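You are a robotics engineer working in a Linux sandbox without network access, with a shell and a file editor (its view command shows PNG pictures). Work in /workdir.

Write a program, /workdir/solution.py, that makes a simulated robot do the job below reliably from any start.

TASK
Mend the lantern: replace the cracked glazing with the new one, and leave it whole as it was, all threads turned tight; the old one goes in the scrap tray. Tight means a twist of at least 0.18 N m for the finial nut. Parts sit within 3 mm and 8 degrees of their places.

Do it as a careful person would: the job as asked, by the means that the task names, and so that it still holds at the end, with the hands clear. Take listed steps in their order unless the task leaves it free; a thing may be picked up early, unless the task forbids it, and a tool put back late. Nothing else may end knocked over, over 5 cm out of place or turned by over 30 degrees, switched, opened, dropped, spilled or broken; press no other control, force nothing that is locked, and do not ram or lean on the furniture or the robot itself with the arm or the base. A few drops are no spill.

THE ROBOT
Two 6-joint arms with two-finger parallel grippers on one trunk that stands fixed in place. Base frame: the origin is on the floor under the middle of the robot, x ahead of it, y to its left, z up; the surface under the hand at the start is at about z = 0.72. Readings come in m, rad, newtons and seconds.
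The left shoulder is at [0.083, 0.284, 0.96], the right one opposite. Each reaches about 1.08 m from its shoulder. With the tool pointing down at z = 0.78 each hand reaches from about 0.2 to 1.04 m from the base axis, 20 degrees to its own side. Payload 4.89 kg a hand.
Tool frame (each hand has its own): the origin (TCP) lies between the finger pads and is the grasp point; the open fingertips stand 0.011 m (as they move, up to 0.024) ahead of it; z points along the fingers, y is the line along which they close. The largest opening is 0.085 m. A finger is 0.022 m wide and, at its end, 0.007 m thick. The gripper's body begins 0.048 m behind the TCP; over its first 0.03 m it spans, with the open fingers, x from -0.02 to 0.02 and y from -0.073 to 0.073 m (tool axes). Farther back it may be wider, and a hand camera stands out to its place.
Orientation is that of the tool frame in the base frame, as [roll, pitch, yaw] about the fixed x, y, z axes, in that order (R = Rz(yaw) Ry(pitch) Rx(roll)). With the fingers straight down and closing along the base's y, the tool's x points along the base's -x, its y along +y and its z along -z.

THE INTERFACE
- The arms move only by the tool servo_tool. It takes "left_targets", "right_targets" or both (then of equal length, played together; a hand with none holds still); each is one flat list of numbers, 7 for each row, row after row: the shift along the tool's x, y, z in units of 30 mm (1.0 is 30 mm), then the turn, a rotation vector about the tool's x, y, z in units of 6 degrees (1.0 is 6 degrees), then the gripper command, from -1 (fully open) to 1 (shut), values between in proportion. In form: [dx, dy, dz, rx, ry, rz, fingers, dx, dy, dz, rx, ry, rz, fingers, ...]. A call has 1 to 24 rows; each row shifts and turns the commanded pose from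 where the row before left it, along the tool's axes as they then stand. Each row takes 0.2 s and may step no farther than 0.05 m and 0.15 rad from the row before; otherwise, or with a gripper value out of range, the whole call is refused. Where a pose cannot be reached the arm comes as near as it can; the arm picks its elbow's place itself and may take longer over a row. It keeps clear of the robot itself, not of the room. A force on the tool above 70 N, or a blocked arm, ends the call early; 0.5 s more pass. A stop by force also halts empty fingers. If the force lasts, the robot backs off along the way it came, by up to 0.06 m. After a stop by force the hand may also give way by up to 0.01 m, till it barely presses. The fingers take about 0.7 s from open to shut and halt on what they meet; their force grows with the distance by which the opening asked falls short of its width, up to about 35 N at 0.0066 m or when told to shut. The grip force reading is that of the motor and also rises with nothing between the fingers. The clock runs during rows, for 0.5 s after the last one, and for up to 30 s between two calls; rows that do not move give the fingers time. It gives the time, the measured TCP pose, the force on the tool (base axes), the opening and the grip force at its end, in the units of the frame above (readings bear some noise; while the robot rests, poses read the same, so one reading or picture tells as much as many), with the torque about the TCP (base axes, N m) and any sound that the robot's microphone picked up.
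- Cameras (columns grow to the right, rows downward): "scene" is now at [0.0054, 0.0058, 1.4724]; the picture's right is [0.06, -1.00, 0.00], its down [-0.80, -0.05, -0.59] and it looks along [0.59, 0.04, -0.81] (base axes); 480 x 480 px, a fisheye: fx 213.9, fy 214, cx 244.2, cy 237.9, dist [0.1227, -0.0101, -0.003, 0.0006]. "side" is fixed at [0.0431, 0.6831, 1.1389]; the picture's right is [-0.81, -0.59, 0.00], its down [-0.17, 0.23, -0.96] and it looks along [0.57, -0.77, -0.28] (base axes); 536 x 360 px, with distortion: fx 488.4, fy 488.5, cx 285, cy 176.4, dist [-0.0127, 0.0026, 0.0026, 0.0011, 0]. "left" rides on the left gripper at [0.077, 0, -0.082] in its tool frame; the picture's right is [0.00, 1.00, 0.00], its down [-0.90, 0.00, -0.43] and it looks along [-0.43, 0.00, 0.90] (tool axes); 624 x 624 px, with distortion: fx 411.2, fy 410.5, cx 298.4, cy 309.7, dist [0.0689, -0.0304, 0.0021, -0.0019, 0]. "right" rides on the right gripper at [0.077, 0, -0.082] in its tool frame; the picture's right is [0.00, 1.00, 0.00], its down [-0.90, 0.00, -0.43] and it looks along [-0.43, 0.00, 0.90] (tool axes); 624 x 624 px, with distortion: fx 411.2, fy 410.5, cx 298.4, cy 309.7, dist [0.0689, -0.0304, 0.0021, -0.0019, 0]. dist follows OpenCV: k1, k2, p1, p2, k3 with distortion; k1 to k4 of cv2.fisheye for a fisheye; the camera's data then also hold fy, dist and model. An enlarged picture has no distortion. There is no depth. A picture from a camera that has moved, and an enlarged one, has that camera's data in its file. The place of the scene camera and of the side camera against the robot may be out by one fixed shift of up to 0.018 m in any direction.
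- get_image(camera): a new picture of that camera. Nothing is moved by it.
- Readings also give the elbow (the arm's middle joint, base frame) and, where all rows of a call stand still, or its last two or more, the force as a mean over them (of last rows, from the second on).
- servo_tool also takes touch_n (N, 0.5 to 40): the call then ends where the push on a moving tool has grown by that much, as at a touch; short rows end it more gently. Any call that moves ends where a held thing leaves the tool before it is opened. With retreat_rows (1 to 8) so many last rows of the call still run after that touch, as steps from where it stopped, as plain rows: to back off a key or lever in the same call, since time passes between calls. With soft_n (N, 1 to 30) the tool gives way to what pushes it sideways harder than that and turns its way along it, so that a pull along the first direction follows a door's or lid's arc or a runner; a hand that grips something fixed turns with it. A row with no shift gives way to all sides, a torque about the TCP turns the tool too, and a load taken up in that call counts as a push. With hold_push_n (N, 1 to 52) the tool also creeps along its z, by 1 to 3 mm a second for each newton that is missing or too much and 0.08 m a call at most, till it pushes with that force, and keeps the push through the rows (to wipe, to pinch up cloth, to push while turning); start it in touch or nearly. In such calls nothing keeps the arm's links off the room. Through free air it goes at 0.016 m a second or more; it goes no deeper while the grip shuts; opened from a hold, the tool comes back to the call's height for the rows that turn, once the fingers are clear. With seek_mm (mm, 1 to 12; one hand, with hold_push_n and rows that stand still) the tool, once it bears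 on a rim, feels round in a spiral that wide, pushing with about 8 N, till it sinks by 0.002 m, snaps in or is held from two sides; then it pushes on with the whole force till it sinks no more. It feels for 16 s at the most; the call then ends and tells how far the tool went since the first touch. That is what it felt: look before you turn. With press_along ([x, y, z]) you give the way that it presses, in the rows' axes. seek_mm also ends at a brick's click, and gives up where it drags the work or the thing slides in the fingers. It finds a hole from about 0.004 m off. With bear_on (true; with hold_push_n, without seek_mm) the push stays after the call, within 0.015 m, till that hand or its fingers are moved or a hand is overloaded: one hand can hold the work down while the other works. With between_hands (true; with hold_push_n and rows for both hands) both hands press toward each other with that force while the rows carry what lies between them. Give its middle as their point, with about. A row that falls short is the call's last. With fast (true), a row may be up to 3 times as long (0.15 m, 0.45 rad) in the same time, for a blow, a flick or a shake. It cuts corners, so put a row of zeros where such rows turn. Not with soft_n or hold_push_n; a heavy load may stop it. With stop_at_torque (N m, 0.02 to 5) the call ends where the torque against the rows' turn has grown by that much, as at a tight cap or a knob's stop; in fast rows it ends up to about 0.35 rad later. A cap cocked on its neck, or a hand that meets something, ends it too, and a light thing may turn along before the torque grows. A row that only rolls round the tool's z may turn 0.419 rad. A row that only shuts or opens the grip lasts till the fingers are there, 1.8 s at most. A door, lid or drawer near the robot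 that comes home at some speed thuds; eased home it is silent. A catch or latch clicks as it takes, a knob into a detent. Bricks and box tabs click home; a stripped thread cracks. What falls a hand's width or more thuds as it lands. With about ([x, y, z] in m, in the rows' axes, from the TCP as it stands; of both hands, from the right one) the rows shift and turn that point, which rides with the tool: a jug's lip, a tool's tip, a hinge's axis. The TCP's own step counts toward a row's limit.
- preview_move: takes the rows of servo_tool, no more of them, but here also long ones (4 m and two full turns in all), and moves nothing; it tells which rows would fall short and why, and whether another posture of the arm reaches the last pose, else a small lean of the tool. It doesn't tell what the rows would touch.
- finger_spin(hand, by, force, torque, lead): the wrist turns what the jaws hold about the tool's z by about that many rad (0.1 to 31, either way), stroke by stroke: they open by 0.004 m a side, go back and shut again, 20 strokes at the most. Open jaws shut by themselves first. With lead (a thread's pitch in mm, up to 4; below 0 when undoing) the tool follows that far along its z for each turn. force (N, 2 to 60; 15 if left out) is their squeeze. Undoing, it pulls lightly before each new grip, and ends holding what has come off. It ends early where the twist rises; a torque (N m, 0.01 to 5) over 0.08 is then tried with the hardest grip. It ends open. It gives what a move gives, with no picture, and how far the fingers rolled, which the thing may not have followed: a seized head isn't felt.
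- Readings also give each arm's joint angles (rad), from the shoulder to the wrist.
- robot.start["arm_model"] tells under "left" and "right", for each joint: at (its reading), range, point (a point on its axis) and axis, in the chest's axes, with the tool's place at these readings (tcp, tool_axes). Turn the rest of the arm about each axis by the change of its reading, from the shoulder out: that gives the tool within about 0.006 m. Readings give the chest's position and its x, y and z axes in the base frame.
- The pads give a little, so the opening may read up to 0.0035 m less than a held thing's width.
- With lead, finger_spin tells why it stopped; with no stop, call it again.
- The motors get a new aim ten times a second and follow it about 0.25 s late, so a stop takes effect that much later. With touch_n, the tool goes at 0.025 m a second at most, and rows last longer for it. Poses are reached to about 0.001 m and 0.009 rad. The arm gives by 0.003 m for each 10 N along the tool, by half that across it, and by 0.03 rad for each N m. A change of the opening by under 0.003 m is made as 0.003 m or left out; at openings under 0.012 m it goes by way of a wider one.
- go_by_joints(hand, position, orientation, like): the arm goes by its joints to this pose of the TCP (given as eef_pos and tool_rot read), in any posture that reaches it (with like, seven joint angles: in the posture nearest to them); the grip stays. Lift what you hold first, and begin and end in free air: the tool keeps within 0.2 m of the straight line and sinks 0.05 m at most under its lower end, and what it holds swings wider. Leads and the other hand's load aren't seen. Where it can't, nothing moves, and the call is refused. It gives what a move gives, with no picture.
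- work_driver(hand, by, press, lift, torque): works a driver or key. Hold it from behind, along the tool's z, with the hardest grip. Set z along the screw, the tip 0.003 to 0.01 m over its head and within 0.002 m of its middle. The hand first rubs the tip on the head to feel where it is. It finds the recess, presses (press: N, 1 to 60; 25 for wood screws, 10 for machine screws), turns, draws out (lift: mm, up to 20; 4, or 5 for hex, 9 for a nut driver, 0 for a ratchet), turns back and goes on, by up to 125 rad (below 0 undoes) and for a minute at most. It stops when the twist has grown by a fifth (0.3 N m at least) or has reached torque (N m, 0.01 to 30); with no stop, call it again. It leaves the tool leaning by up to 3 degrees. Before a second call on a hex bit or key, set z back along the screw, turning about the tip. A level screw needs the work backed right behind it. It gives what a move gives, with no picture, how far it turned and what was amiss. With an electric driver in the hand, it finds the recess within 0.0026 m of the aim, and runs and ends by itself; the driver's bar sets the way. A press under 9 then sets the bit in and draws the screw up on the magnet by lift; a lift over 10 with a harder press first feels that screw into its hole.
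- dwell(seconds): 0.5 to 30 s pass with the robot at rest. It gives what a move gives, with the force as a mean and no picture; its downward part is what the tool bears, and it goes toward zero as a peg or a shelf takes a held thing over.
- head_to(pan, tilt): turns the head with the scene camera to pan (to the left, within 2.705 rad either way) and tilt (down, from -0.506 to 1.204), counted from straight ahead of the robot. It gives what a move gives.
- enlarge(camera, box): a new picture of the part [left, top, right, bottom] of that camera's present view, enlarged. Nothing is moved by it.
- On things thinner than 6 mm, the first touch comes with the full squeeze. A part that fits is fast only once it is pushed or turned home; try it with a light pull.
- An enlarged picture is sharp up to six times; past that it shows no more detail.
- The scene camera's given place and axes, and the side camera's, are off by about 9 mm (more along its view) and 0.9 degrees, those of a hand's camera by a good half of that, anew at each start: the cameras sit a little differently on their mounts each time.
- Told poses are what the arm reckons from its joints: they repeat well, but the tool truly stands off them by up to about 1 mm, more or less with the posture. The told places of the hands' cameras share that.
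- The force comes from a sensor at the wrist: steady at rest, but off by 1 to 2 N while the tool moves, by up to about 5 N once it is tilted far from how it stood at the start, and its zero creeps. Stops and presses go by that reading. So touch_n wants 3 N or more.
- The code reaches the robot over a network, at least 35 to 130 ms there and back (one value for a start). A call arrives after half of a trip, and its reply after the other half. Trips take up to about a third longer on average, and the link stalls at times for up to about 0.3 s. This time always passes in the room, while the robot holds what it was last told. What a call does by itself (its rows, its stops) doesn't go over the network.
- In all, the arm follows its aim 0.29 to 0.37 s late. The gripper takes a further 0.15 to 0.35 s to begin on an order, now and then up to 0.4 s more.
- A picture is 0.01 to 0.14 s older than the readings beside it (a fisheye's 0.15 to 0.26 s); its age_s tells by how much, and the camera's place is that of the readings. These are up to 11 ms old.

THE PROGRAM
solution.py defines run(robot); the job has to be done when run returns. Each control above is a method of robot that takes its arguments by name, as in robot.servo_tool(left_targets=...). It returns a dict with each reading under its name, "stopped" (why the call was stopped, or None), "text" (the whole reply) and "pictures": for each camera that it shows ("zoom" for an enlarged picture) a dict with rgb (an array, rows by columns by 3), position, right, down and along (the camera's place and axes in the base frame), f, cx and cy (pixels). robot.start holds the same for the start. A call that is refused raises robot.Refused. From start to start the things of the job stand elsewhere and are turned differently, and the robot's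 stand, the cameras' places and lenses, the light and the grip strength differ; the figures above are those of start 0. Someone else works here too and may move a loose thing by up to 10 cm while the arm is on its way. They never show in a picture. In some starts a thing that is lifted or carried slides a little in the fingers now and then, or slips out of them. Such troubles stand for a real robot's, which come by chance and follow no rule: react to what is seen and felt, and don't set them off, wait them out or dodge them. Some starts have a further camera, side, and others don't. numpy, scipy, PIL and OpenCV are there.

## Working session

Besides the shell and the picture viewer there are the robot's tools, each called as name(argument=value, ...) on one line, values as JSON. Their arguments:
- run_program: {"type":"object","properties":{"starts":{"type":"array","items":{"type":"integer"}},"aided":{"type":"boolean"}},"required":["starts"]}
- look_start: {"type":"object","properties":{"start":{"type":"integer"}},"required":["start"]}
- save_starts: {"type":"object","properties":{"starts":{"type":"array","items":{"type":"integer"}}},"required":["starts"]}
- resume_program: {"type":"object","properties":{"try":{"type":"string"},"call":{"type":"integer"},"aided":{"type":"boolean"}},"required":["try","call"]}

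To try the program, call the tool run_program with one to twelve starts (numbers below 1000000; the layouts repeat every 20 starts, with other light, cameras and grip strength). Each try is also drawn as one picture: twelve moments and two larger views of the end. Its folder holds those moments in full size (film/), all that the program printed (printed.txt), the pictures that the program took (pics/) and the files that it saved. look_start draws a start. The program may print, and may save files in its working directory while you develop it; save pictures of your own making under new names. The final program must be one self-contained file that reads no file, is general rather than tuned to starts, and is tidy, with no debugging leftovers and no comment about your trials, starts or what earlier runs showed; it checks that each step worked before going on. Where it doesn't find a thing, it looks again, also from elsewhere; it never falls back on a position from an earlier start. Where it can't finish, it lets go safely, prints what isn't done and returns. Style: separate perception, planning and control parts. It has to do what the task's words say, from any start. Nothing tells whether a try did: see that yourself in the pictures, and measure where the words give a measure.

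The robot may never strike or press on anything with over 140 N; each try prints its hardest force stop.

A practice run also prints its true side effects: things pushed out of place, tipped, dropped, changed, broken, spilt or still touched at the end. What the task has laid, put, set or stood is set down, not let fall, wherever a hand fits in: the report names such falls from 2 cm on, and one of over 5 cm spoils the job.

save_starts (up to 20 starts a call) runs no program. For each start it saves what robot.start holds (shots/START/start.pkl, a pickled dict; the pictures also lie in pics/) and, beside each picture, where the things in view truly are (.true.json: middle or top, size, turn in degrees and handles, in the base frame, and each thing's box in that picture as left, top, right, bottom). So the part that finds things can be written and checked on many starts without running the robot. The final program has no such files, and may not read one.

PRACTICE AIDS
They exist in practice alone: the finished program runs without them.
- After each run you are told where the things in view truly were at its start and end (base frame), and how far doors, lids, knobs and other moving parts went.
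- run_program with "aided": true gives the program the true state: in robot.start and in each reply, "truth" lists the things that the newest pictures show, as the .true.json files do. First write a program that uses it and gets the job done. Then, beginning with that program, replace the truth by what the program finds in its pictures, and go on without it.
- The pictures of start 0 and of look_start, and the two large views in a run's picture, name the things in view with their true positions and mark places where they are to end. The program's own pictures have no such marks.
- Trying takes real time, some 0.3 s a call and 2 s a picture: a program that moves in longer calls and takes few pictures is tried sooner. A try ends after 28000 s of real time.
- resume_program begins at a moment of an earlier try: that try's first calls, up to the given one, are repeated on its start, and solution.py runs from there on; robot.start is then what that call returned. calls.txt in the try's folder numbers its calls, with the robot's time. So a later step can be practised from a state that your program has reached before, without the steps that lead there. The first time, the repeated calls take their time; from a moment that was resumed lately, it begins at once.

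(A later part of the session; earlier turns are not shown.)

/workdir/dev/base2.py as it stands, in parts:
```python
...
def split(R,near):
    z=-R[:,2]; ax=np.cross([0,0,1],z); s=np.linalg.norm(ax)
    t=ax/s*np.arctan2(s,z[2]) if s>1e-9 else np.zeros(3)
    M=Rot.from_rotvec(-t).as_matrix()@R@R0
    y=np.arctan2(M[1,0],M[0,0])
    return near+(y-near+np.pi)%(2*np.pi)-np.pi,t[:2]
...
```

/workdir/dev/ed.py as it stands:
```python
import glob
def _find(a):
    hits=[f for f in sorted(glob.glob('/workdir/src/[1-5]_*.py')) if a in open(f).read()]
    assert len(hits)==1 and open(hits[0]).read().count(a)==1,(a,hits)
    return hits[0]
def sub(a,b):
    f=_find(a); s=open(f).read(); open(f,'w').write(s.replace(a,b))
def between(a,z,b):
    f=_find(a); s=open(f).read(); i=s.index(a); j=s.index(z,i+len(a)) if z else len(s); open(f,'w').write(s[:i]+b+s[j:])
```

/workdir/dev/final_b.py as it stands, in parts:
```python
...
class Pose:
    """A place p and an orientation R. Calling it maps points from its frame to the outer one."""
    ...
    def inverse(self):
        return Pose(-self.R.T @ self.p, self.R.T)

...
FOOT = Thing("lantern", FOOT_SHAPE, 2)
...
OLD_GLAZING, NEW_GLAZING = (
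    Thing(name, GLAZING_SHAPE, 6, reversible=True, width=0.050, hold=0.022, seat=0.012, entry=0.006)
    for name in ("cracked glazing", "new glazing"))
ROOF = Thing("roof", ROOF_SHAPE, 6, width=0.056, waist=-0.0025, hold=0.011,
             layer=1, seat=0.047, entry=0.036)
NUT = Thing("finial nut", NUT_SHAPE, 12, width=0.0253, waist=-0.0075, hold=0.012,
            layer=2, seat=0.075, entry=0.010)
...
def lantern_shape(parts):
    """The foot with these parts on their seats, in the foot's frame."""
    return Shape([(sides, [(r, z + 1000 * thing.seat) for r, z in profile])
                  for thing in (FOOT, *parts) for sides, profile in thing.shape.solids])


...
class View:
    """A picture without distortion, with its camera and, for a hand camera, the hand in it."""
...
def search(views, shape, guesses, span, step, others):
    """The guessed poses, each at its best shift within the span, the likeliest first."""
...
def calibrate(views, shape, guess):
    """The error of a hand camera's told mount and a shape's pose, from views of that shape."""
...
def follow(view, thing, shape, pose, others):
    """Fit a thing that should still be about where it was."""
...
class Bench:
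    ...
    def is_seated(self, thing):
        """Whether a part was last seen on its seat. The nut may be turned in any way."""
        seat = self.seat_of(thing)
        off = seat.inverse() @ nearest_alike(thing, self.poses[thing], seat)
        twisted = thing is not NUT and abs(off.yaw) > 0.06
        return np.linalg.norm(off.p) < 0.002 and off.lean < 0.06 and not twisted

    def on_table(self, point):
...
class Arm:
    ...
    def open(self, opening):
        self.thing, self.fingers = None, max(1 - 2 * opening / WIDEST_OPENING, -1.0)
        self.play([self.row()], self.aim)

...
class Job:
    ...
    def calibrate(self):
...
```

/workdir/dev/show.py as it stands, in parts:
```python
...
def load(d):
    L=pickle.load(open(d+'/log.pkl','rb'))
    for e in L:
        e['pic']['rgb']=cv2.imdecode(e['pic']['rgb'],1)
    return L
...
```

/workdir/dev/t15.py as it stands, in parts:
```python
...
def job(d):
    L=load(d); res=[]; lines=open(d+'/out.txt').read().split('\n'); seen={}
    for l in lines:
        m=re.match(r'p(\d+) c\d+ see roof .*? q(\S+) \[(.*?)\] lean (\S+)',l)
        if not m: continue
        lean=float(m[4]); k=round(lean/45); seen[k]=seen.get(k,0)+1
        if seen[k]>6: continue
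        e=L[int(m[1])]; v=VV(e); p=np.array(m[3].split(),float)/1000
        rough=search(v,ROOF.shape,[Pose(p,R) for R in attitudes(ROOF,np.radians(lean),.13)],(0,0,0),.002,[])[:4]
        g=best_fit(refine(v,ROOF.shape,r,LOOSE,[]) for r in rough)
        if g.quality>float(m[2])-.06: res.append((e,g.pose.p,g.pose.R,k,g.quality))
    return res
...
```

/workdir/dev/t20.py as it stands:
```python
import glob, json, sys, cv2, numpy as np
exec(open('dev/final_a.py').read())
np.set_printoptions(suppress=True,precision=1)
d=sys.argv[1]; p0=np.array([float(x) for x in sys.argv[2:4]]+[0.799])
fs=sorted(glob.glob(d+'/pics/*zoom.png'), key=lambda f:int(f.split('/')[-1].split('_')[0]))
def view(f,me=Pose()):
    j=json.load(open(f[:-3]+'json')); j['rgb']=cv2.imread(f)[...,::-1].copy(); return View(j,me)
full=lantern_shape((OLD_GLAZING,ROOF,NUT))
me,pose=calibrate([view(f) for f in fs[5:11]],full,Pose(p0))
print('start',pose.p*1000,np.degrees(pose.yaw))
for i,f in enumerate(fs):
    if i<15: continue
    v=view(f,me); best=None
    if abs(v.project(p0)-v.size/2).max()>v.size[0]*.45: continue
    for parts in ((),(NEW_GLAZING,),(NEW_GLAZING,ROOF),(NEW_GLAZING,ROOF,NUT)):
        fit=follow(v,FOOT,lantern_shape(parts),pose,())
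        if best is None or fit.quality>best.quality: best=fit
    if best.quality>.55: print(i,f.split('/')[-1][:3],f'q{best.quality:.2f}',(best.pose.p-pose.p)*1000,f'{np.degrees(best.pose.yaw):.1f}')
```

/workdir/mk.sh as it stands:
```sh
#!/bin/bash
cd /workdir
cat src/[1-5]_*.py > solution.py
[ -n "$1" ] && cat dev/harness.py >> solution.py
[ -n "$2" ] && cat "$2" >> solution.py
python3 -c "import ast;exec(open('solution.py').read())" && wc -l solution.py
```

```bash
cd /workdir; md5sum solution.py dev/final_b.py runs/032_start511/solution.py; cat > dev/ends.py <<'E'
import glob, sys, cv2, numpy as np
tiles=[]
for d in sorted(glob.glob(f'runs/{sys.argv[1]}_start*')):
    fs=sorted(glob.glob(d+'/pics/*.png'), key=lambda f:int(f.split('/')[-1].split('_')[0]))
    col=[]
    for f in (fs[-1], fs[-2]):
        im=cv2.resize(cv2.imread(f),(250,250),interpolation=cv2.INTER_AREA)
        cv2.putText(im,d[-3:],(5,22),0,0.7,(0,255,255),2); col.append(im)
    tiles.append(np.vstack(col))
h=len(tiles)//2
cv2.imwrite('v/ends.png',np.vstack([np.hstack(tiles[:h]),np.hstack(tiles[h:])]))
E
python3 dev/ends.py 032; sed -i 's/final_a/final_b/' dev/t20.py; python3 dev/t20.py runs/032_start510 0.49 -0.05 | awk 'NR<3 || NR%3==0' 
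```

```text
9c21965830c77862f17d2427deb18b99  solution.py
9c21965830c77862f17d2427deb18b99  dev/final_b.py
9c21965830c77862f17d2427deb18b99  runs/032_start511/solution.py
start [489.1 -48.3 798.4] 0.055900526590088484
15 071 q0.79 [-0.1 -0.3  0.1] 0.0
16 079 q0.70 [ 0.1 -0.2  0.1] 0.1
23 182 q0.71 [-0.   0.5  0.1] 0.1
29 209 q0.86 [-0.4  0.4  0.1] 0.1
32 225 q0.70 [-0.4  0.5  1. ] 0.1
48 279 q0.81 [-0.6  0.4  0.5] 0.2
51 284 q0.82 [-0.2  0.2  0.2] 0.1
58 315 q0.64 [-0.7  0.4  0.4] 0.1
61 320 q0.72 [-0.5  0.8  0.2] 0.1
64 325 q0.70 [-0.4  1.  -0.2] 0.1
73 361 q0.64 [-0.3  0.9 -0.1] 0.1
77 379 q0.62 [-0.5  1.   0.2] 0.0
80 447 q0.63 [-1.   2.5  0.3] -0.2
```

View /workdir/v/ends.png

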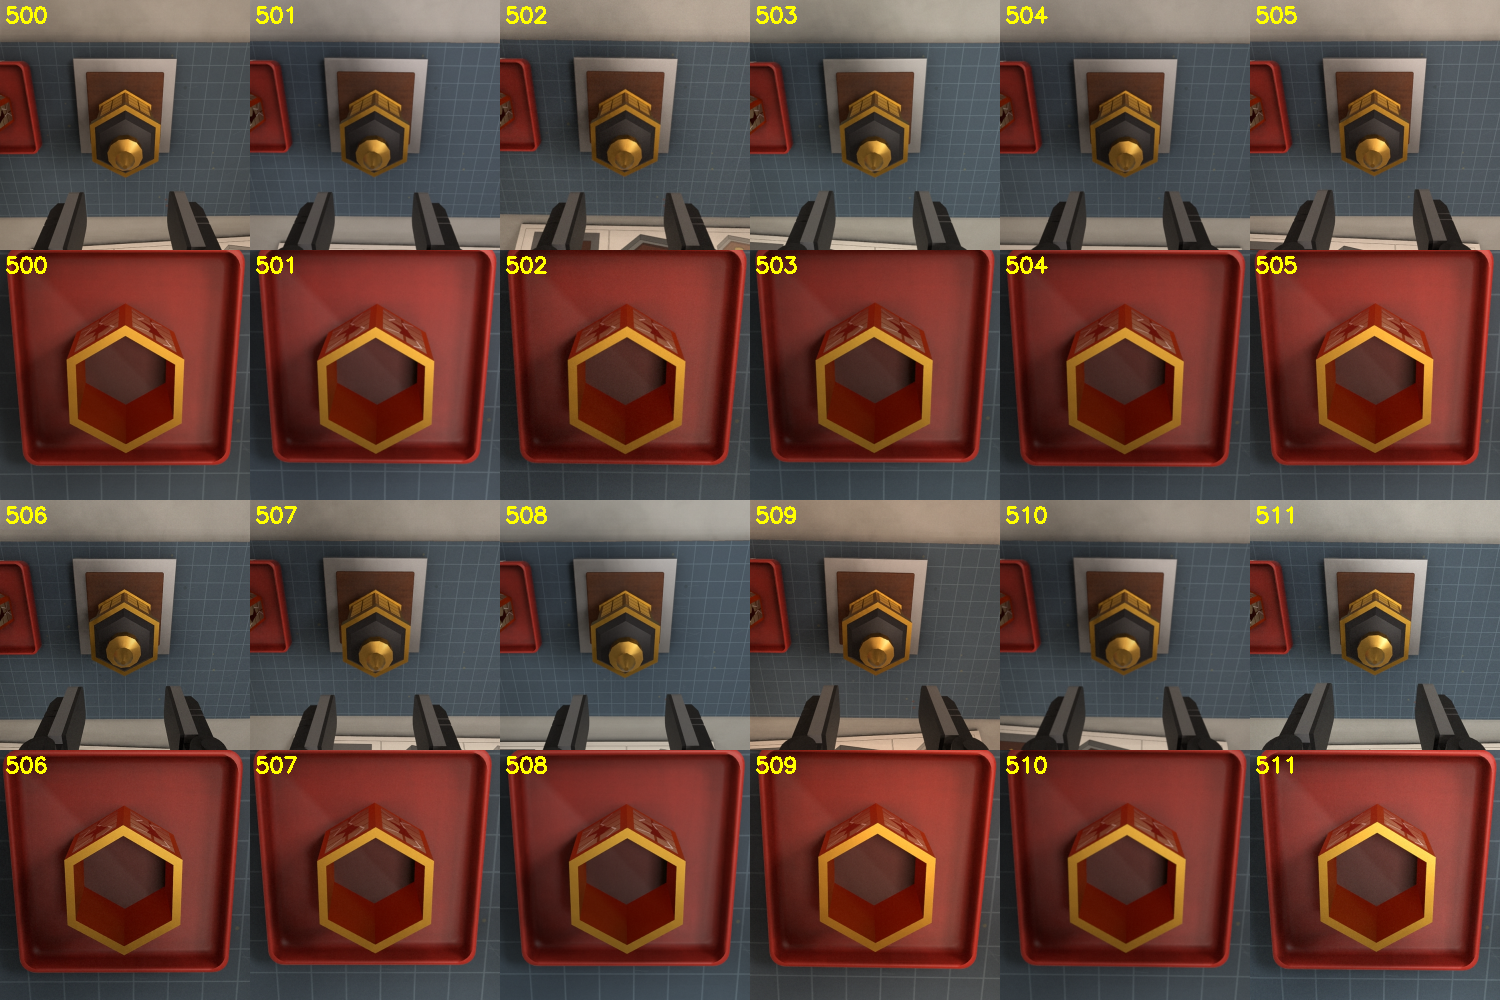

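run_program(starts=[512,513,514,515,516,517,518,519], aided=false)

```text
start 512: the program ran to its end; ended at 531 s after 407 calls; force stops 0; side effects: none; picture: runs/033_start512/film.png
truly, at the start (base frame, m): new glazing middle [0.519, 0.1, 0.757], turned 124.0 degrees; lantern roof middle [0.54, -0.1, 0.846], turned -90.0 degrees; finial nut middle [0.54, -0.1, 0.874], turned -90.0 degrees; cracked glazing middle [0.54, -0.1, 0.811], turned -90.0 degrees; lantern scrap top [0.54, -0.265, 0.733], turned -90.0 degrees; scrap tray middle [0.54, -0.265, 0.74], turned -90.0 degrees; lantern foot middle [0.54, -0.1, 0.799], turned -90.0 degrees; stern lantern board middle [0.59, -0.1, 0.724], turned -90.0 degrees; stern lantern leaflet middle [0.881, -0.059, 0.853], turned -89.0 degrees
truly, at the end (base frame, m): new glazing middle [0.539, -0.1, 0.811], turned 150.0 degrees; lantern roof middle [0.539, -0.1, 0.846], turned -90.0 degrees; finial nut middle [0.539, -0.1, 0.874], turned -9.0 degrees; cracked glazing middle [0.541, -0.265, 0.761], turned -90.0 degrees; lantern scrap top [0.54, -0.265, 0.733], turned -90.0 degrees; scrap tray middle [0.54, -0.265, 0.74], turned -90.0 degrees
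The lantern is mended; its nut stood a twist of 0.33 N m.

start 513: the program ran to its end; ended at 543 s after 411 calls; force stops 0; side effects: none; picture: runs/033_start513/film.png
truly, at the start (base frame, m): new glazing middle [0.558, 0.121, 0.757], turned -152.0 degrees; lantern roof middle [0.54, 0.0, 0.846], turned -90.0 degrees; finial nut middle [0.54, 0.0, 0.874], turned -90.0 degrees; cracked glazing middle [0.54, 0.0, 0.811], turned -90.0 degrees; lantern scrap top [0.54, -0.165, 0.733], turned -90.0 degrees; scrap tray middle [0.54, -0.165, 0.74], turned -90.0 degrees; lantern foot middle [0.54, 0.0, 0.799], turned -90.0 degrees
truly, at the end (base frame, m): new glazing middle [0.54, 0.001, 0.811], turned -150.0 degrees; lantern roof middle [0.54, 0.001, 0.846], turned -90.0 degrees; finial nut middle [0.54, 0.001, 0.874], turned -8.0 degrees; cracked glazing middle [0.542, -0.165, 0.761], turned -90.0 degrees; lantern scrap top [0.54, -0.165, 0.733], turned -90.0 degrees
The lantern is mended; its nut stood a twist of 0.31 N m.

start 514: the program ran to its end; ended at 587 s after 490 calls; force stops 0; side effects: none; picture: runs/033_start514/film.png
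truly, at the start (base frame, m): new glazing middle [0.727, 0.24, 0.757], turned 90.0 degrees; lantern roof middle [0.69, 0.05, 0.846], turned -90.0 degrees; finial nut middle [0.69, 0.05, 0.874], turned -90.0 degrees; cracked glazing middle [0.69, 0.05, 0.811], turned -90.0 degrees; lantern scrap top [0.69, -0.115, 0.733], turned -90.0 degrees; lantern foot middle [0.69, 0.05, 0.799], turned -90.0 degrees; scrap tray middle [0.69, -0.115, 0.74], turned -90.0 degrees
truly, at the end (base frame, m): new glazing middle [0.689, 0.049, 0.811], turned 90.0 degrees; lantern roof middle [0.689, 0.049, 0.846], turned -90.0 degrees; finial nut middle [0.689, 0.049, 0.874], turned -25.0 degrees; cracked glazing middle [0.692, -0.114, 0.761], turned -90.0 degrees; lantern scrap top [0.69, -0.115, 0.733], turned -90.0 degrees
Trouble: the new glazing slipped out of the fingers.
The lantern is mended; its nut stood a twist of 0.33 N m.

start 515: the program ran to its end; ended at 577 s after 480 calls; force stops 0; side effects: none; picture: runs/033_start515/film.png
truly, at the start (base frame, m): new glazing middle [0.625, 0.142, 0.757], turned -19.0 degrees; lantern roof middle [0.59, 0.0, 0.846], turned -90.0 degrees; finial nut middle [0.59, 0.0, 0.874], turned -90.0 degrees; cracked glazing middle [0.59, 0.0, 0.811], turned -90.0 degrees; lantern scrap top [0.59, -0.165, 0.733], turned -90.0 degrees; scrap tray middle [0.59, -0.165, 0.74], turned -90.0 degrees; stern lantern leaflet middle [0.889, -0.063, 0.853], turned -92.0 degrees
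truly, at the end (base frame, m): new glazing middle [0.59, 0.001, 0.811], turned -30.0 degrees; lantern roof middle [0.59, 0.001, 0.846], turned -90.0 degrees; finial nut middle [0.59, 0.001, 0.874], turned -8.0 degrees; cracked glazing middle [0.591, -0.165, 0.761], turned -90.0 degrees; lantern scrap top [0.59, -0.165, 0.733], turned -90.0 degrees
The lantern is mended; its nut stood a twist of 0.31 N m.

start 516: the program ran to its end; ended at 638 s after 486 calls; force stops 0; side effects: none; picture: runs/033_start516/film.png
truly, at the start (base frame, m): new glazing middle [0.588, 0.197, 0.757], turned -3.0 degrees; lantern roof middle [0.59, 0.0, 0.846], turned -90.0 degrees; finial nut middle [0.59, 0.0, 0.874], turned -90.0 degrees; cracked glazing middle [0.59, 0.0, 0.811], turned -90.0 degrees; lantern scrap top [0.59, -0.165, 0.733], turned -90.0 degrees; lantern foot middle [0.59, 0.0, 0.799], turned -90.0 degrees; scrap tray middle [0.59, -0.165, 0.74], turned -90.0 degrees; stern lantern board middle [0.64, 0.0, 0.724], turned -90.0 degrees
truly, at the end (base frame, m): new glazing middle [0.588, 0.002, 0.811], turned -30.0 degrees; lantern roof middle [0.588, 0.002, 0.846], turned -90.0 degrees; finial nut middle [0.589, 0.002, 0.874], turned -8.0 degrees; cracked glazing middle [0.59, -0.164, 0.761], turned -90.0 degrees; lantern scrap top [0.589, -0.164, 0.733], turned -90.0 degrees
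The lantern is mended; its nut stood a twist of 0.32 N m.

start 517: the program ran to its end; ended at 557 s after 422 calls; force stops 0; side effects: none; picture: runs/033_start517/film.png
truly, at the start (base frame, m): new glazing middle [0.423, 0.191, 0.757], turned -131.0 degrees; lantern roof middle [0.49, 0.0, 0.846], turned -90.0 degrees; finial nut middle [0.49, 0.0, 0.874], turned -90.0 degrees; cracked glazing middle [0.49, 0.0, 0.811], turned -90.0 degrees; lantern scrap top [0.49, -0.165, 0.733], turned -90.0 degrees; scrap tray middle [0.49, -0.165, 0.74], turned -90.0 degrees; lantern foot middle [0.49, 0.0, 0.799], turned -90.0 degrees; stern lantern board middle [0.54, 0.0, 0.724], turned -90.0 degrees; stern lantern leaflet middle [0.802, 0.107, 0.853], turned -85.0 degrees
truly, at the end (base frame, m): new glazing middle [0.49, 0.002, 0.811], turned -150.0 degrees; lantern roof middle [0.49, 0.002, 0.846], turned -90.0 degrees; finial nut middle [0.49, 0.001, 0.874], turned -40.0 degrees; cracked glazing middle [0.492, -0.165, 0.761], turned -90.0 degrees; lantern scrap top [0.49, -0.164, 0.733], turned -90.0 degrees
The lantern is mended; its nut stood a twist of 0.32 N m.

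start 518: the program ran to its end; ended at 560 s after 425 calls; force stops 0; side effects: none; picture: runs/033_start518/film.png
truly, at the start (base frame, m): new glazing middle [0.496, 0.066, 0.753], turned -106.0 degrees; lantern roof middle [0.59, -0.05, 0.846], turned -90.0 degrees; finial nut middle [0.59, -0.05, 0.874], turned -90.0 degrees; cracked glazing middle [0.59, -0.05, 0.811], turned -90.0 degrees; lantern scrap top [0.59, -0.215, 0.733], turned -90.0 degrees; scrap tray middle [0.59, -0.215, 0.74], turned -90.0 degrees
truly, at the end (base frame, m): new glazing middle [0.589, -0.049, 0.811], turned -90.0 degrees; lantern roof middle [0.589, -0.049, 0.846], turned -90.0 degrees; finial nut middle [0.589, -0.049, 0.874], turned -11.0 degrees; cracked glazing middle [0.592, -0.215, 0.761], turned -90.0 degrees; lantern scrap top [0.59, -0.214, 0.733], turned -90.0 degrees
The lantern is mended; its nut stood a twist of 0.34 N m.

start 519: the program ran to its end; ended at 820 s after 600 calls; force stops 0; side effects: none; picture: runs/033_start519/film.png
truly, at the start (base frame, m): new glazing middle [0.635, 0.084, 0.757], turned 136.0 degrees; lantern roof middle [0.59, -0.05, 0.846], turned -90.0 degrees; finial nut middle [0.59, -0.05, 0.874], turned -90.0 degrees; cracked glazing middle [0.59, -0.05, 0.811], turned -90.0 degrees; lantern scrap top [0.59, -0.215, 0.733], turned -90.0 degrees; scrap tray middle [0.59, -0.215, 0.74], turned -90.0 degrees
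truly, at the end (base frame, m): new glazing middle [0.591, -0.052, 0.811], turned 150.0 degrees; lantern roof middle [0.591, -0.052, 0.846], turned -90.0 degrees; finial nut middle [0.59, -0.052, 0.874], turned 80.0 degrees; cracked glazing middle [0.591, -0.217, 0.761], turned -90.0 degrees; lantern scrap top [0.59, -0.216, 0.733], turned -90.0 degrees
Trouble: the finial nut does not sit right.
The lantern is mended; its nut stood a twist of 0.32 N m.
```

```bash
cd /workdir; md5sum solution.py dev/final_b.py; python3 dev/ends.py 033; python3 - <<'E'
import glob, cv2, numpy as np
fs=sorted(glob.glob('runs/033_start519/pics/*zoom.png'), key=lambda f:int(f.split('/')[-1].split('_')[0]))
n=[int(f.split('/')[-1].split('_')[0]) for f in fs]
gaps=[i for i in range(1,len(n)) if n[i]-n[i-1]>40]
print(len(fs),[(i,n[i-1],n[i]) for i in gaps])
a,b=gaps[1],gaps[-1]
idx=[a-1,a,a+1,a+2,a+3,b-1,b,b+1]
tiles=[]
for i in idx:
    im=cv2.resize(cv2.imread(fs[i]),(320,320),interpolation=cv2.INTER_AREA)
    cv2.putText(im,f"{i} ({n[i]})",(5,22),0,0.7,(0,255,255),2); tiles.append(im)
cv2.imwrite('v/m519.png',np.vstack([np.hstack(tiles[:4]),np.hstack(tiles[4:])]))
E
```

```text
9c21965830c77862f17d2427deb18b99  solution.py
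9c21965830c77862f17d2427deb18b99  dev/final_b.py
105 [(18, 80, 157), (80, 384, 448), (89, 481, 542), (100, 574, 636)]
```

View /workdir/v/m519.png

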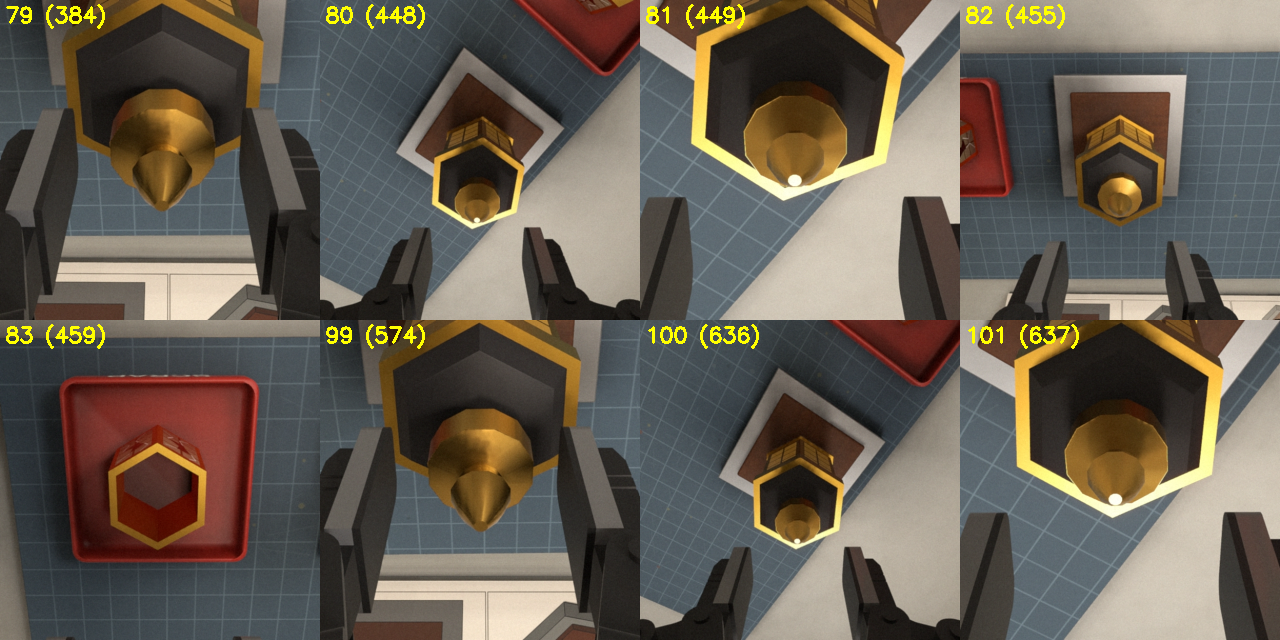

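View /workdir/v/ends.png

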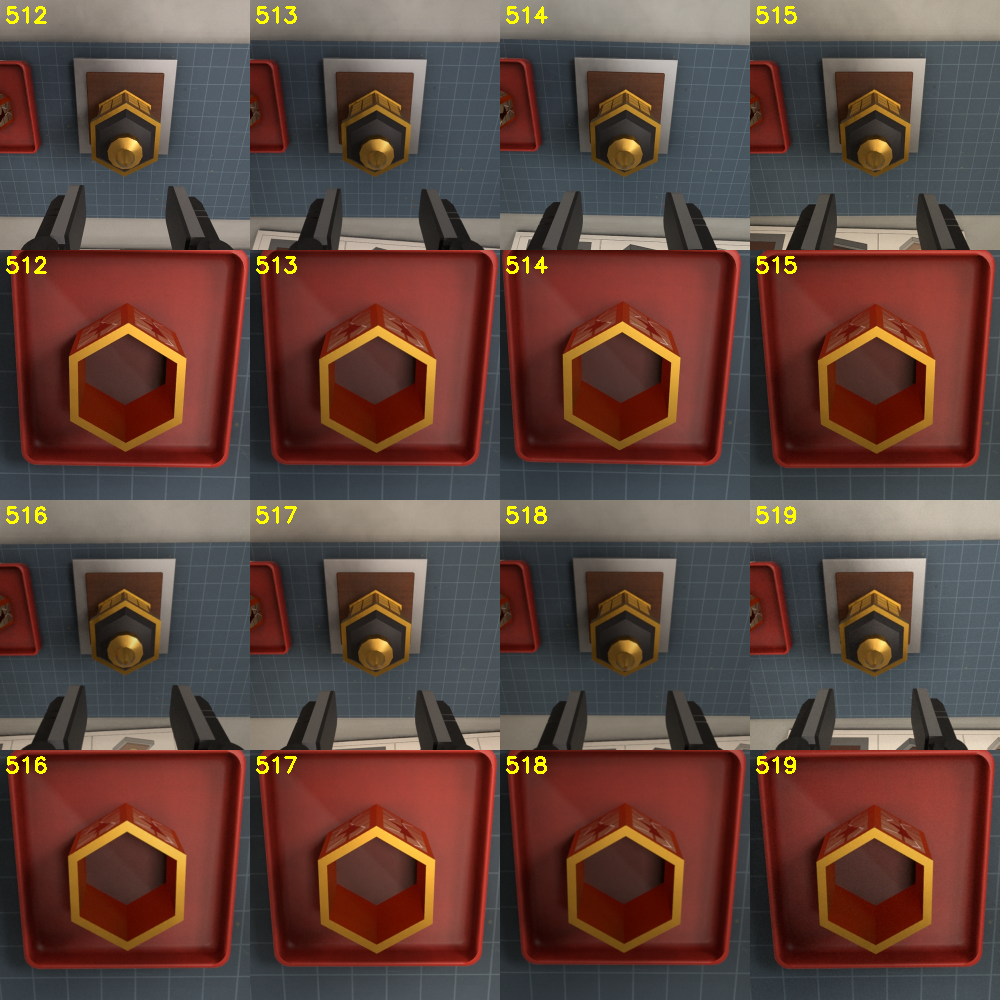

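```bash
cd /workdir; cat > dev/t22.py <<'E'
import glob, json, sys, cv2, numpy as np
exec(open('dev/final_b.py').read())
np.set_printoptions(suppress=True,precision=1)
def view(f,me=Pose()):
    j=json.load(open(f[:-3]+'json')); j['rgb']=cv2.imread(f)[...,::-1].copy(); return View(j,me)
d='runs/033_start519'
fs=sorted(glob.glob(d+'/pics/*zoom.png'), key=lambda f:int(f.split('/')[-1].split('_')[0]))
me,pose=calibrate([view(f) for f in fs[5:11]],lantern_shape((OLD_GLAZING,ROOF,NUT)),Pose([.59,-.05,.799]))
S=lantern_shape((NEW_GLAZING,ROOF))
for a in (80,100):
    foot=follow(view(fs[a],me),FOOT,S,pose,[(NUT.shape,pose@Pose((NUT.seat+.006)*Z))])
    seat=foot.pose@Pose(NUT.seat*Z)
    nut=follow(view(fs[a+1],me),NUT,NUT.shape,pose@Pose((NUT.seat+.006)*Z),[(S,foot.pose)])
    off=seat.inverse()@nut.pose
    print(a,'foot q%.2f'%foot.quality,(foot.pose.p-pose.p)*1000,'nut q%.2f'%nut.quality,off.p*1000,'%.1f mm'%(1000*np.linalg.norm(off.p)),'lean %.1f'%np.degrees(off.lean))
E
python3 dev/t22.py; grep -n dwell runs/033_start519/calls.txt | tr '\n' ' '; echo; sed -n '396,412p' runs/033_start519/calls.txt | tr '\n' ';'
python3 - <<'E'
import glob,re,numpy as np
out=[]
for d in sorted(glob.glob('/workdir/runs/02[347]_*')):
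    L=[l for l in open(d+'/out.txt') if 'confirm_seated' in l][-2:]
    p=[np.array(re.search(r'q\S+ \[(.*?)\]',l)[1].split(),float) for l in L]
    out.append(round(float(np.linalg.norm(p[1]-p[0]-[0,0,75])),1))
print('\nnut offset seen in earlier runs',sorted(out))
E
```

```text
80 foot q0.87 [ 0.6 -0.4 -0.6] nut q0.81 [ 0.  -0.7  1.9] 2.0 mm lean 0.6
100 foot q0.84 [ 0.8 -1.9  0. ] nut q0.75 [-0.1 -0.6  1.5] 1.6 mm lean 0.5
8:8 8.4 s dwell 108:108 137.2 s dwell 110:110 140.1 s dwell 118:118 154.5 s dwell 120:120 157.3 s dwell 128:128 171.7 s dwell 130:130 174.5 s dwell 392:392 518.0 s dwell 393:393 519.1 s dwell 394:394 520.2 s dwell 395:395 521.3 s dwell 480:480 635.3 s dwell 482:482 638.1 s dwell 490:490 652.3 s dwell 492:492 655.1 s dwell 572:572 790.4 s dwell 573:573 791.5 s dwell 574:574 792.6 s dwell 575:575 793.7 s dwell 
396 522.8 s servo_tool;397 523.9 s servo_tool;398 525.0 s servo_tool;399 526.1 s servo_tool;400 527.2 s servo_tool;401 528.3 s servo_tool;402 529.6 s servo_tool;403 531.5 s servo_tool;404 531.6 s enlarge;405 532.2 s enlarge;406 532.4 s preview_move;407 533.7 s servo_tool;408 533.8 s preview_move;409 533.9 s preview_move;410 538.0 s servo_tool;411 538.1 s enlarge;412 538.7 s preview_move;
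nut offset seen in earlier runs [0.3, 0.6, 0.9, 0.9, 1.2, 1.2, 1.2, 1.2, 1.3, 1.3, 1.3, 1.3, 1.3, 1.3, 1.4, 1.4, 1.4, 1.4, 1.5, 1.5, 1.7, 1.7, 1.7, 1.8, 1.9, 1.9, 1.9]
```

```bash
cd /workdir; python3 - <<'E'
import glob,re,numpy as np
res={}
for d in sorted(glob.glob('/workdir/runs/02[347]_*')):
    L=[l for l in open(d+'/out.txt') if 'confirm_seated' in l]
    for a,b in zip(L[::2],L[1::2]):
        name=re.search(r'see (.*?) \[',b)[1]
        f=lambda l:(np.array(re.search(r'q\S+ \[(.*?)\]',l)[1].split(),float),float(re.search(r'lean (\S+)',l)[1]),float(re.search(r'yaw (\S+)',l)[1]))
        (p,_,y),(q,lean,z)=f(a),f(b)
        seat={'roof':47,'new glazing':12,'finial nut':75}[name]
        res.setdefault(name,[]).append((np.linalg.norm(q-p-[0,0,seat]),lean,abs((z-y+30)%60-30)))
for k,v in res.items(): print(k,len(v),'max mm, lean, yaw',np.max(v,0).round(1))
import sys; sys.path.insert(0,'/workdir/dev')
from ed import *
sub('''        twisted = thing is not NUT and abs(off.yaw) > 0.06
        return np.linalg.norm(off.p) < 0.002 and off.lean < 0.06 and not twisted
''','''        distance, angle = (0.003, np.inf) if thing is NUT else (0.002, 0.06)
        return np.linalg.norm(off.p) < distance and off.lean < 0.06 and abs(off.yaw) < angle
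''')
E
./mk.sh; diff dev/final_b.py solution.py; cp solution.py dev/final_c.py; md5sum solution.py
```

```text
new glazing 27 max mm, lean, yaw [  0.7 179.8   1.2]
roof 27 max mm, lean, yaw [1.  0.3 0.3]
finial nut 27 max mm, lean, yaw [ 1.9  1.  25.4]
1722 solution.py
717,718c717,718
<         twisted = thing is not NUT and abs(off.yaw) > 0.06
<         return np.linalg.norm(off.p) < 0.002 and off.lean < 0.06 and not twisted
---
>         distance, angle = (0.003, np.inf) if thing is NUT else (0.002, 0.06)
>         return np.linalg.norm(off.p) < distance and off.lean < 0.06 and abs(off.yaw) < angle
b486baa0ef5ce22c9f8bf4251ff05a46  solution.py
```

run_program(starts=[610,611,612,613,614,615,616,617,618,619], aided=false)

```text
start 610: the program ran to its end; ended at 514 s after 414 calls; force stops 0; side effects: none; picture: runs/034_start610/film.png
truly, at the start (base frame, m): new glazing middle [0.425, 0.118, 0.757], turned -143.0 degrees; lantern roof middle [0.49, -0.05, 0.846], turned -90.0 degrees; finial nut middle [0.49, -0.05, 0.874], turned -90.0 degrees; cracked glazing middle [0.49, -0.05, 0.811], turned -90.0 degrees; lantern scrap top [0.49, -0.215, 0.733], turned -90.0 degrees; scrap tray middle [0.49, -0.215, 0.74], turned -90.0 degrees; lantern foot middle [0.49, -0.05, 0.799], turned -90.0 degrees; stern lantern board middle [0.54, -0.05, 0.724], turned -90.0 degrees; stern lantern leaflet middle [0.795, -0.093, 0.853], turned -95.0 degrees
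truly, at the end (base frame, m): new glazing middle [0.488, -0.051, 0.811], turned -150.0 degrees; lantern roof middle [0.488, -0.05, 0.846], turned -90.0 degrees; finial nut middle [0.488, -0.051, 0.874], turned -8.0 degrees; cracked glazing middle [0.49, -0.216, 0.761], turned -90.0 degrees; lantern scrap top [0.489, -0.215, 0.733], turned -90.0 degrees; scrap tray middle [0.489, -0.215, 0.74], turned -90.0 degrees
The lantern is mended; its nut stood a twist of 0.30 N m.

start 611: the program ran to its end; ended at 534 s after 437 calls; force stops 0; side effects: none; picture: runs/034_start611/film.png
truly, at the start (base frame, m): new glazing middle [0.685, 0.216, 0.757], turned -136.0 degrees; lantern roof middle [0.64, 0.05, 0.846], turned -90.0 degrees; finial nut middle [0.64, 0.05, 0.874], turned -90.0 degrees; cracked glazing middle [0.64, 0.05, 0.811], turned -90.0 degrees; lantern scrap top [0.64, -0.115, 0.733], turned -90.0 degrees; scrap tray middle [0.64, -0.115, 0.74], turned -90.0 degrees
truly, at the end (base frame, m): new glazing middle [0.639, 0.051, 0.811], turned -150.0 degrees; lantern roof middle [0.639, 0.051, 0.846], turned -90.0 degrees; finial nut middle [0.639, 0.051, 0.874], turned -8.0 degrees; cracked glazing middle [0.641, -0.114, 0.761], turned -90.0 degrees; lantern scrap top [0.64, -0.114, 0.733], turned -90.0 degrees
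The lantern is mended; its nut stood a twist of 0.32 N m.

start 612: the program ran to its end; ended at 479 s after 392 calls; force stops 0; side effects: lantern finial on the floor; picture: runs/034_start612/film.png
truly, at the start (base frame, m): new glazing middle [0.519, 0.1, 0.757], turned 124.0 degrees; lantern roof middle [0.54, -0.1, 0.846], turned -90.0 degrees; finial nut middle [0.54, -0.1, 0.874], turned -90.0 degrees; cracked glazing middle [0.54, -0.1, 0.811], turned -90.0 degrees; lantern scrap top [0.54, -0.265, 0.733], turned -90.0 degrees; scrap tray middle [0.54, -0.265, 0.74], turned -90.0 degrees
truly, at the end (base frame, m): new glazing middle [0.519, 0.1, 0.757], turned 124.0 degrees; lantern roof middle [0.54, -0.1, 0.846], turned -90.0 degrees; finial nut middle [0.18, 0.503, 0.01], turned -143.0 degrees; cracked glazing middle [0.54, -0.1, 0.811], turned -90.0 degrees; lantern scrap top [0.54, -0.265, 0.733], turned -90.0 degrees; lantern foot middle [0.54, -0.1, 0.799], turned -90.0 degrees; scrap tray middle [0.54, -0.265, 0.74], turned -90.0 degrees; stern lantern board middle [0.59, -0.1, 0.724], turned -90.0 degrees
Trouble: the finial nut slipped out of the fingers.
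Trouble: the finial nut is not to be found.
Trouble: the finial nut is not to be found.
Trouble: the finial nut is not to be found.
Trouble: the finial nut is not to be found.
Trouble: the finial nut is not to be found.
Giving up: the finial nut is not to be found.
Not done: take off the nut; take off the roof; put the cracked glazing in the scrap tray; put on the new glazing; put on the roof; put on the nut and turn it tight; check the finished work.

start 613: the program ran to its end; ended at 715 s after 578 calls; force stops 0; side effects: none; picture: runs/034_start613/film.png
truly, at the start (base frame, m): new glazing middle [0.558, 0.121, 0.757], turned -152.0 degrees; lantern roof middle [0.54, 0.0, 0.846], turned -90.0 degrees; finial nut middle [0.54, 0.0, 0.874], turned -90.0 degrees; cracked glazing middle [0.54, 0.0, 0.811], turned -90.0 degrees; lantern scrap top [0.54, -0.165, 0.733], turned -90.0 degrees; scrap tray middle [0.54, -0.165, 0.74], turned -90.0 degrees; lantern foot middle [0.54, 0.0, 0.799], turned -90.0 degrees; stern lantern board middle [0.59, 0.0, 0.724], turned -90.0 degrees; stern lantern leaflet middle [0.86, 0.018, 0.853], turned -95.0 degrees
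truly, at the end (base frame, m): new glazing middle [0.54, 0.0, 0.811], turned -150.0 degrees; lantern roof middle [0.54, 0.0, 0.846], turned -90.0 degrees; finial nut middle [0.54, 0.001, 0.874], turned -99.0 degrees; cracked glazing middle [0.544, -0.164, 0.761], turned -90.0 degrees; lantern scrap top [0.54, -0.165, 0.733], turned -90.0 degrees
Trouble: the finial nut slipped out of the fingers.
Trouble: the finial nut slipped out of the fingers.
The lantern is mended; its nut stood a twist of 0.32 N m.

start 614: the program ran to its end; ended at 855 s after 631 calls; force stops 0; side effects: none; picture: runs/034_start614/film.png
truly, at the start (base frame, m): new glazing middle [0.727, 0.24, 0.757], turned 90.0 degrees; lantern roof middle [0.69, 0.05, 0.846], turned -90.0 degrees; finial nut middle [0.69, 0.05, 0.874], turned -90.0 degrees; cracked glazing middle [0.69, 0.05, 0.811], turned -90.0 degrees; lantern scrap top [0.69, -0.115, 0.733], turned -90.0 degrees; scrap tray middle [0.69, -0.115, 0.74], turned -90.0 degrees; lantern foot middle [0.69, 0.05, 0.799], turned -90.0 degrees; stern lantern board middle [0.74, 0.05, 0.724], turned -90.0 degrees
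truly, at the end (base frame, m): new glazing middle [0.69, 0.05, 0.811], turned 90.0 degrees; lantern roof middle [0.69, 0.05, 0.846], turned -90.0 degrees; finial nut middle [0.69, 0.05, 0.874], turned 109.0 degrees; cracked glazing middle [0.692, -0.115, 0.761], turned -90.0 degrees; lantern scrap top [0.69, -0.115, 0.733], turned -90.0 degrees
Trouble: the finial nut slipped out of the fingers.
Trouble: the finial nut slipped out of the fingers.
Trouble: the roof slipped out of the fingers.
The lantern is mended; its nut stood a twist of 0.31 N m.

start 615: the program ran to its end; ended at 576 s after 492 calls; force stops 0; side effects: none; picture: runs/034_start615/film.png
truly, at the start (base frame, m): new glazing middle [0.625, 0.142, 0.757], turned -19.0 degrees; lantern roof middle [0.59, 0.0, 0.846], turned -90.0 degrees; finial nut middle [0.59, 0.0, 0.874], turned -90.0 degrees; cracked glazing middle [0.59, 0.0, 0.811], turned -90.0 degrees; lantern scrap top [0.59, -0.165, 0.733], turned -90.0 degrees; scrap tray middle [0.59, -0.165, 0.74], turned -90.0 degrees; lantern foot middle [0.59, 0.0, 0.799], turned -90.0 degrees; stern lantern leaflet middle [0.889, -0.063, 0.853], turned -92.0 degrees; stern lantern board middle [0.64, 0.0, 0.724], turned -90.0 degrees
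truly, at the end (base frame, m): new glazing middle [0.591, 0.0, 0.811], turned -30.0 degrees; lantern roof middle [0.591, 0.0, 0.846], turned -90.0 degrees; finial nut middle [0.591, 0.0, 0.874], turned -10.0 degrees; cracked glazing middle [0.591, -0.164, 0.761], turned -90.0 degrees; lantern scrap top [0.59, -0.165, 0.733], turned -90.0 degrees
The lantern is mended; its nut stood a twist of 0.33 N m.

start 616: the program ran to its end; ended at 498 s after 415 calls; force stops 0; side effects: none; picture: runs/034_start616/film.png
truly, at the start (base frame, m): new glazing middle [0.588, 0.197, 0.757], turned -3.0 degrees; lantern roof middle [0.59, 0.0, 0.846], turned -90.0 degrees; finial nut middle [0.59, 0.0, 0.874], turned -90.0 degrees; cracked glazing middle [0.59, 0.0, 0.811], turned -90.0 degrees; lantern scrap top [0.59, -0.165, 0.733], turned -90.0 degrees; lantern foot middle [0.59, 0.0, 0.799], turned -90.0 degrees; scrap tray middle [0.59, -0.165, 0.74], turned -90.0 degrees; stern lantern board middle [0.64, 0.0, 0.724], turned -90.0 degrees
truly, at the end (base frame, m): new glazing middle [0.59, 0.0, 0.811], turned -30.0 degrees; lantern roof middle [0.59, 0.001, 0.846], turned -90.0 degrees; finial nut middle [0.59, 0.001, 0.874], turned -9.0 degrees; cracked glazing middle [0.594, -0.165, 0.761], turned -90.0 degrees; lantern scrap top [0.59, -0.165, 0.733], turned -90.0 degrees
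The lantern is mended; its nut stood a twist of 0.29 N m.

start 617: the program ran to its end; ended at 558 s after 460 calls; force stops 0; side effects: none; picture: runs/034_start617/film.png
truly, at the start (base frame, m): new glazing middle [0.423, 0.191, 0.757], turned -131.0 degrees; lantern roof middle [0.49, 0.0, 0.846], turned -90.0 degrees; finial nut middle [0.49, 0.0, 0.874], turned -90.0 degrees; cracked glazing middle [0.49, 0.0, 0.811], turned -90.0 degrees; lantern scrap top [0.49, -0.165, 0.733], turned -90.0 degrees; stern lantern leaflet middle [0.802, 0.107, 0.853], turned -85.0 degrees; scrap tray middle [0.49, -0.165, 0.74], turned -90.0 degrees; lantern foot middle [0.49, 0.0, 0.799], turned -90.0 degrees; stern lantern board middle [0.54, 0.0, 0.724], turned -90.0 degrees
truly, at the end (base frame, m): new glazing middle [0.49, -0.001, 0.811], turned -150.0 degrees; lantern roof middle [0.49, -0.001, 0.846], turned -90.0 degrees; finial nut middle [0.49, -0.001, 0.874], turned -39.0 degrees; cracked glazing middle [0.491, -0.165, 0.761], turned -90.0 degrees; lantern scrap top [0.49, -0.165, 0.733], turned -90.0 degrees
Trouble: the roof slipped out of the fingers.
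The lantern is mended; its nut stood a twist of 0.33 N m.

start 618: the program ran to its end; ended at 533 s after 421 calls; force stops 0; side effects: none; picture: runs/034_start618/film.png
truly, at the start (base frame, m): new glazing middle [0.496, 0.066, 0.753], turned -106.0 degrees; lantern roof middle [0.59, -0.05, 0.846], turned -90.0 degrees; finial nut middle [0.59, -0.05, 0.874], turned -90.0 degrees; cracked glazing middle [0.59, -0.05, 0.811], turned -90.0 degrees; lantern scrap top [0.59, -0.215, 0.733], turned -90.0 degrees; scrap tray middle [0.59, -0.215, 0.74], turned -90.0 degrees; lantern foot middle [0.59, -0.05, 0.799], turned -90.0 degrees; stern lantern board middle [0.64, -0.05, 0.724], turned -90.0 degrees
truly, at the end (base frame, m): new glazing middle [0.589, -0.05, 0.811], turned -90.0 degrees; lantern roof middle [0.589, -0.05, 0.846], turned -90.0 degrees; finial nut middle [0.589, -0.05, 0.874], turned -11.0 degrees; cracked glazing middle [0.591, -0.215, 0.761], turned -90.0 degrees; lantern scrap top [0.59, -0.215, 0.733], turned -90.0 degrees
The lantern is mended; its nut stood a twist of 0.32 N m.

start 619: the program ran to its end; ended at 564 s after 451 calls; force stops 0; side effects: none; picture: runs/034_start619/film.png
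truly, at the start (base frame, m): new glazing middle [0.635, 0.084, 0.757], turned 136.0 degrees; lantern roof middle [0.59, -0.05, 0.846], turned -90.0 degrees; finial nut middle [0.59, -0.05, 0.874], turned -90.0 degrees; cracked glazing middle [0.59, -0.05, 0.811], turned -90.0 degrees; lantern scrap top [0.59, -0.215, 0.733], turned -90.0 degrees; scrap tray middle [0.59, -0.215, 0.74], turned -90.0 degrees
truly, at the end (base frame, m): new glazing middle [0.588, -0.049, 0.811], turned 150.0 degrees; lantern roof middle [0.588, -0.049, 0.846], turned -90.0 degrees; finial nut middle [0.588, -0.05, 0.874], turned -7.0 degrees; cracked glazing middle [0.591, -0.215, 0.761], turned -90.0 degrees; lantern scrap top [0.589, -0.215, 0.733], turned -90.0 degrees
The lantern is mended; its nut stood a twist of 0.32 N m.
```

```bash
cd /workdir; sed -n '112,145p' runs/034_start612/calls.txt | tr '\n' ';' | sed 's/servo_tool/S/g; s/preview_move/P/g; s/enlarge/E/g; s/ s / /g'; echo; python3 - <<'E'
import glob, json, cv2, numpy as np
fs=sorted(glob.glob('runs/034_start612/pics/*zoom.png'), key=lambda f:int(f.split('/')[-1].split('_')[0]))
tiles=[]
for i in range(17,25):
    j=json.load(open(fs[i][:-3]+'json')); print(i,fs[i][-12:],j['position'])
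    im=cv2.resize(cv2.imread(fs[i]),(320,320),interpolation=cv2.INTER_AREA)
    cv2.putText(im,f"{i}",(5,22),0,0.7,(0,255,255),2); tiles.append(im)
cv2.imwrite('v/m612.png',np.vstack([np.hstack(tiles[:4]),np.hstack(tiles[4:])]))
E
cat dev/slips.py; cat dev/drop.py
```

```text
112 150.6 S;113 151.7 S;114 154.9 S;115 156.0 S;116 157.0 dwell;117 158.7 S;118 159.8 dwell;119 161.6 S;120 161.7 E;121 164.5 P;122 164.6 P;123 164.6 P;124 169.7 S;125 171.6 S;126 173.6 dwell;127 174.9 S;128 174.9 P;129 177.2 S;130 177.3 P;131 177.3 P;132 179.0 S;133 179.1 E;134 179.4 P;135 179.5 P;136 181.4 S;137 181.4 E;138 181.6 P;139 181.6 P;140 184.5 S;141 184.6 E;142 184.8 P;143 184.8 P;144 186.7 S;145 186.8 E;
17 071_zoom.png [0.4649, -0.0781, 0.969]
18 145_zoom.png [0.614, -0.1188, 0.9975]
19 160_zoom.png [0.4628, -0.0985, 1.0348]
20 164_zoom.png [0.4634, -0.266, 1.0345]
21 168_zoom.png [0.4417, 0.1018, 1.035]
22 172_zoom.png [0.5326, 0.0031, 1.15]
23 177_zoom.png [0.4022, -0.0986, 1.0603]
24 181_zoom.png [0.5433, 0.0384, 1.0598]
import sys,glob,re,collections
tot=collections.Counter(); bad=collections.Counter()
for d in sorted(sum([glob.glob(p) for p in sys.argv[1:]],[])):
    try: L=open(d+'/out.txt').read().split('\n')
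    except: continue
    seq=[]
    for l in L:
        m=re.match(r'grip (.*) (right|left) usual (\w+) .*w (\d+) across (\S+) depth (\d+)',l)
        if m: seq.append([m[1][-4:],m[3][0],m[4],m[5],m[6],''])
        if l.startswith('Trouble') and seq and ('slipped' in l or 'missed' in l): seq[-1][5]='!'+('m' if 'missed' in l else '')
    print(d[5:],' '.join((s[0][0]+('' if s[1]=='T' else f'({s[2]},{s[3]},{s[4]})')+s[5]) for s in seq))
    for s in seq: k=(s[0],s[1],s[2]); tot[k]+=1; bad[k]+=bool(s[5])
for k in sorted(tot): print(k,bad[k],tot[k])


# ---- drop experiment: one part is let fall several times to practise the recovery ----
PARTS=(NUT,); ROUNDS=4; TILT=(0.2,0.9); BUDGET=700
class _Over(BaseException): pass
def _budget(a,r,t):
    if a[0].reply['t']>_S.get('until',1e9): raise _Over
_wrap(Arm,'travel',_budget)
def _experiment(robot):
    j=Job(robot); rng=np.random.default_rng(int(robot.start['pictures']['scene']['rgb'].sum())%100000)
    th=PARTS[rng.integers(len(PARTS))]
    for _,step in j.steps()[:{NUT:1,ROOF:2,OLD_GLAZING:3}[th]]: j.attempt(step)
    j.attempt(lambda: j.take(th))
    for k in range(ROUNDS):
        a=j.arm; L=j.bench.poses[FOOT].p
        goal={NUT:(.115,-.2),ROOF:(.115,-.12),OLD_GLAZING:((0,-.165),(0,.17))[k%2]}[th]
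        p=L+np.r_[goal,0]*rng.uniform(0,1); p[2]=a.aim.p[2]
        ang=rng.uniform(*TILT)
        goal=hand_pose(p,rng.uniform(-1,1),rng.choice([-1,1])*ang*X)
        try: j.travel(goal)
        except Dropped: print('EXP  real slip')
        a.fingers=-1.0; a.reply=j.robot.servo_tool(**a.targets([a.row()]*5)); a.thing=None; a.aim=a.tool
        print(f"EXP drop {th.name} at {(p-L)*1000} tilt {np.degrees(ang):.0f}")
        j.bench.last_seen[th]=a.tool; t0=a.reply['t']; _S['until']=t0+BUDGET; _S['first']=th
        try:
            j.attempt(lambda: (j.take_stock(), j.take(th)))
        except (Trouble,_Over) as e:
            print("EXP  FAILED",repr(e)); return
        print(f"EXP  recovered in {j.arm.reply['t']-t0:.0f} s"); _S['until']=1e9
    j.attempt(j.park)
def _rep(a,r,t):
    th=a[1]
    if _S.get('first') is th:
        _S['first']=None; p=a[0].bench.poses[th]; print(f"EXP  {th.name} at {(p.p-a[0].bench.poses[FOOT].at_height(.729).p)*1000} lean {np.degrees(p.lean):.0f} {_err(th,p)}")
_wrap(Job,'find',_rep)
```

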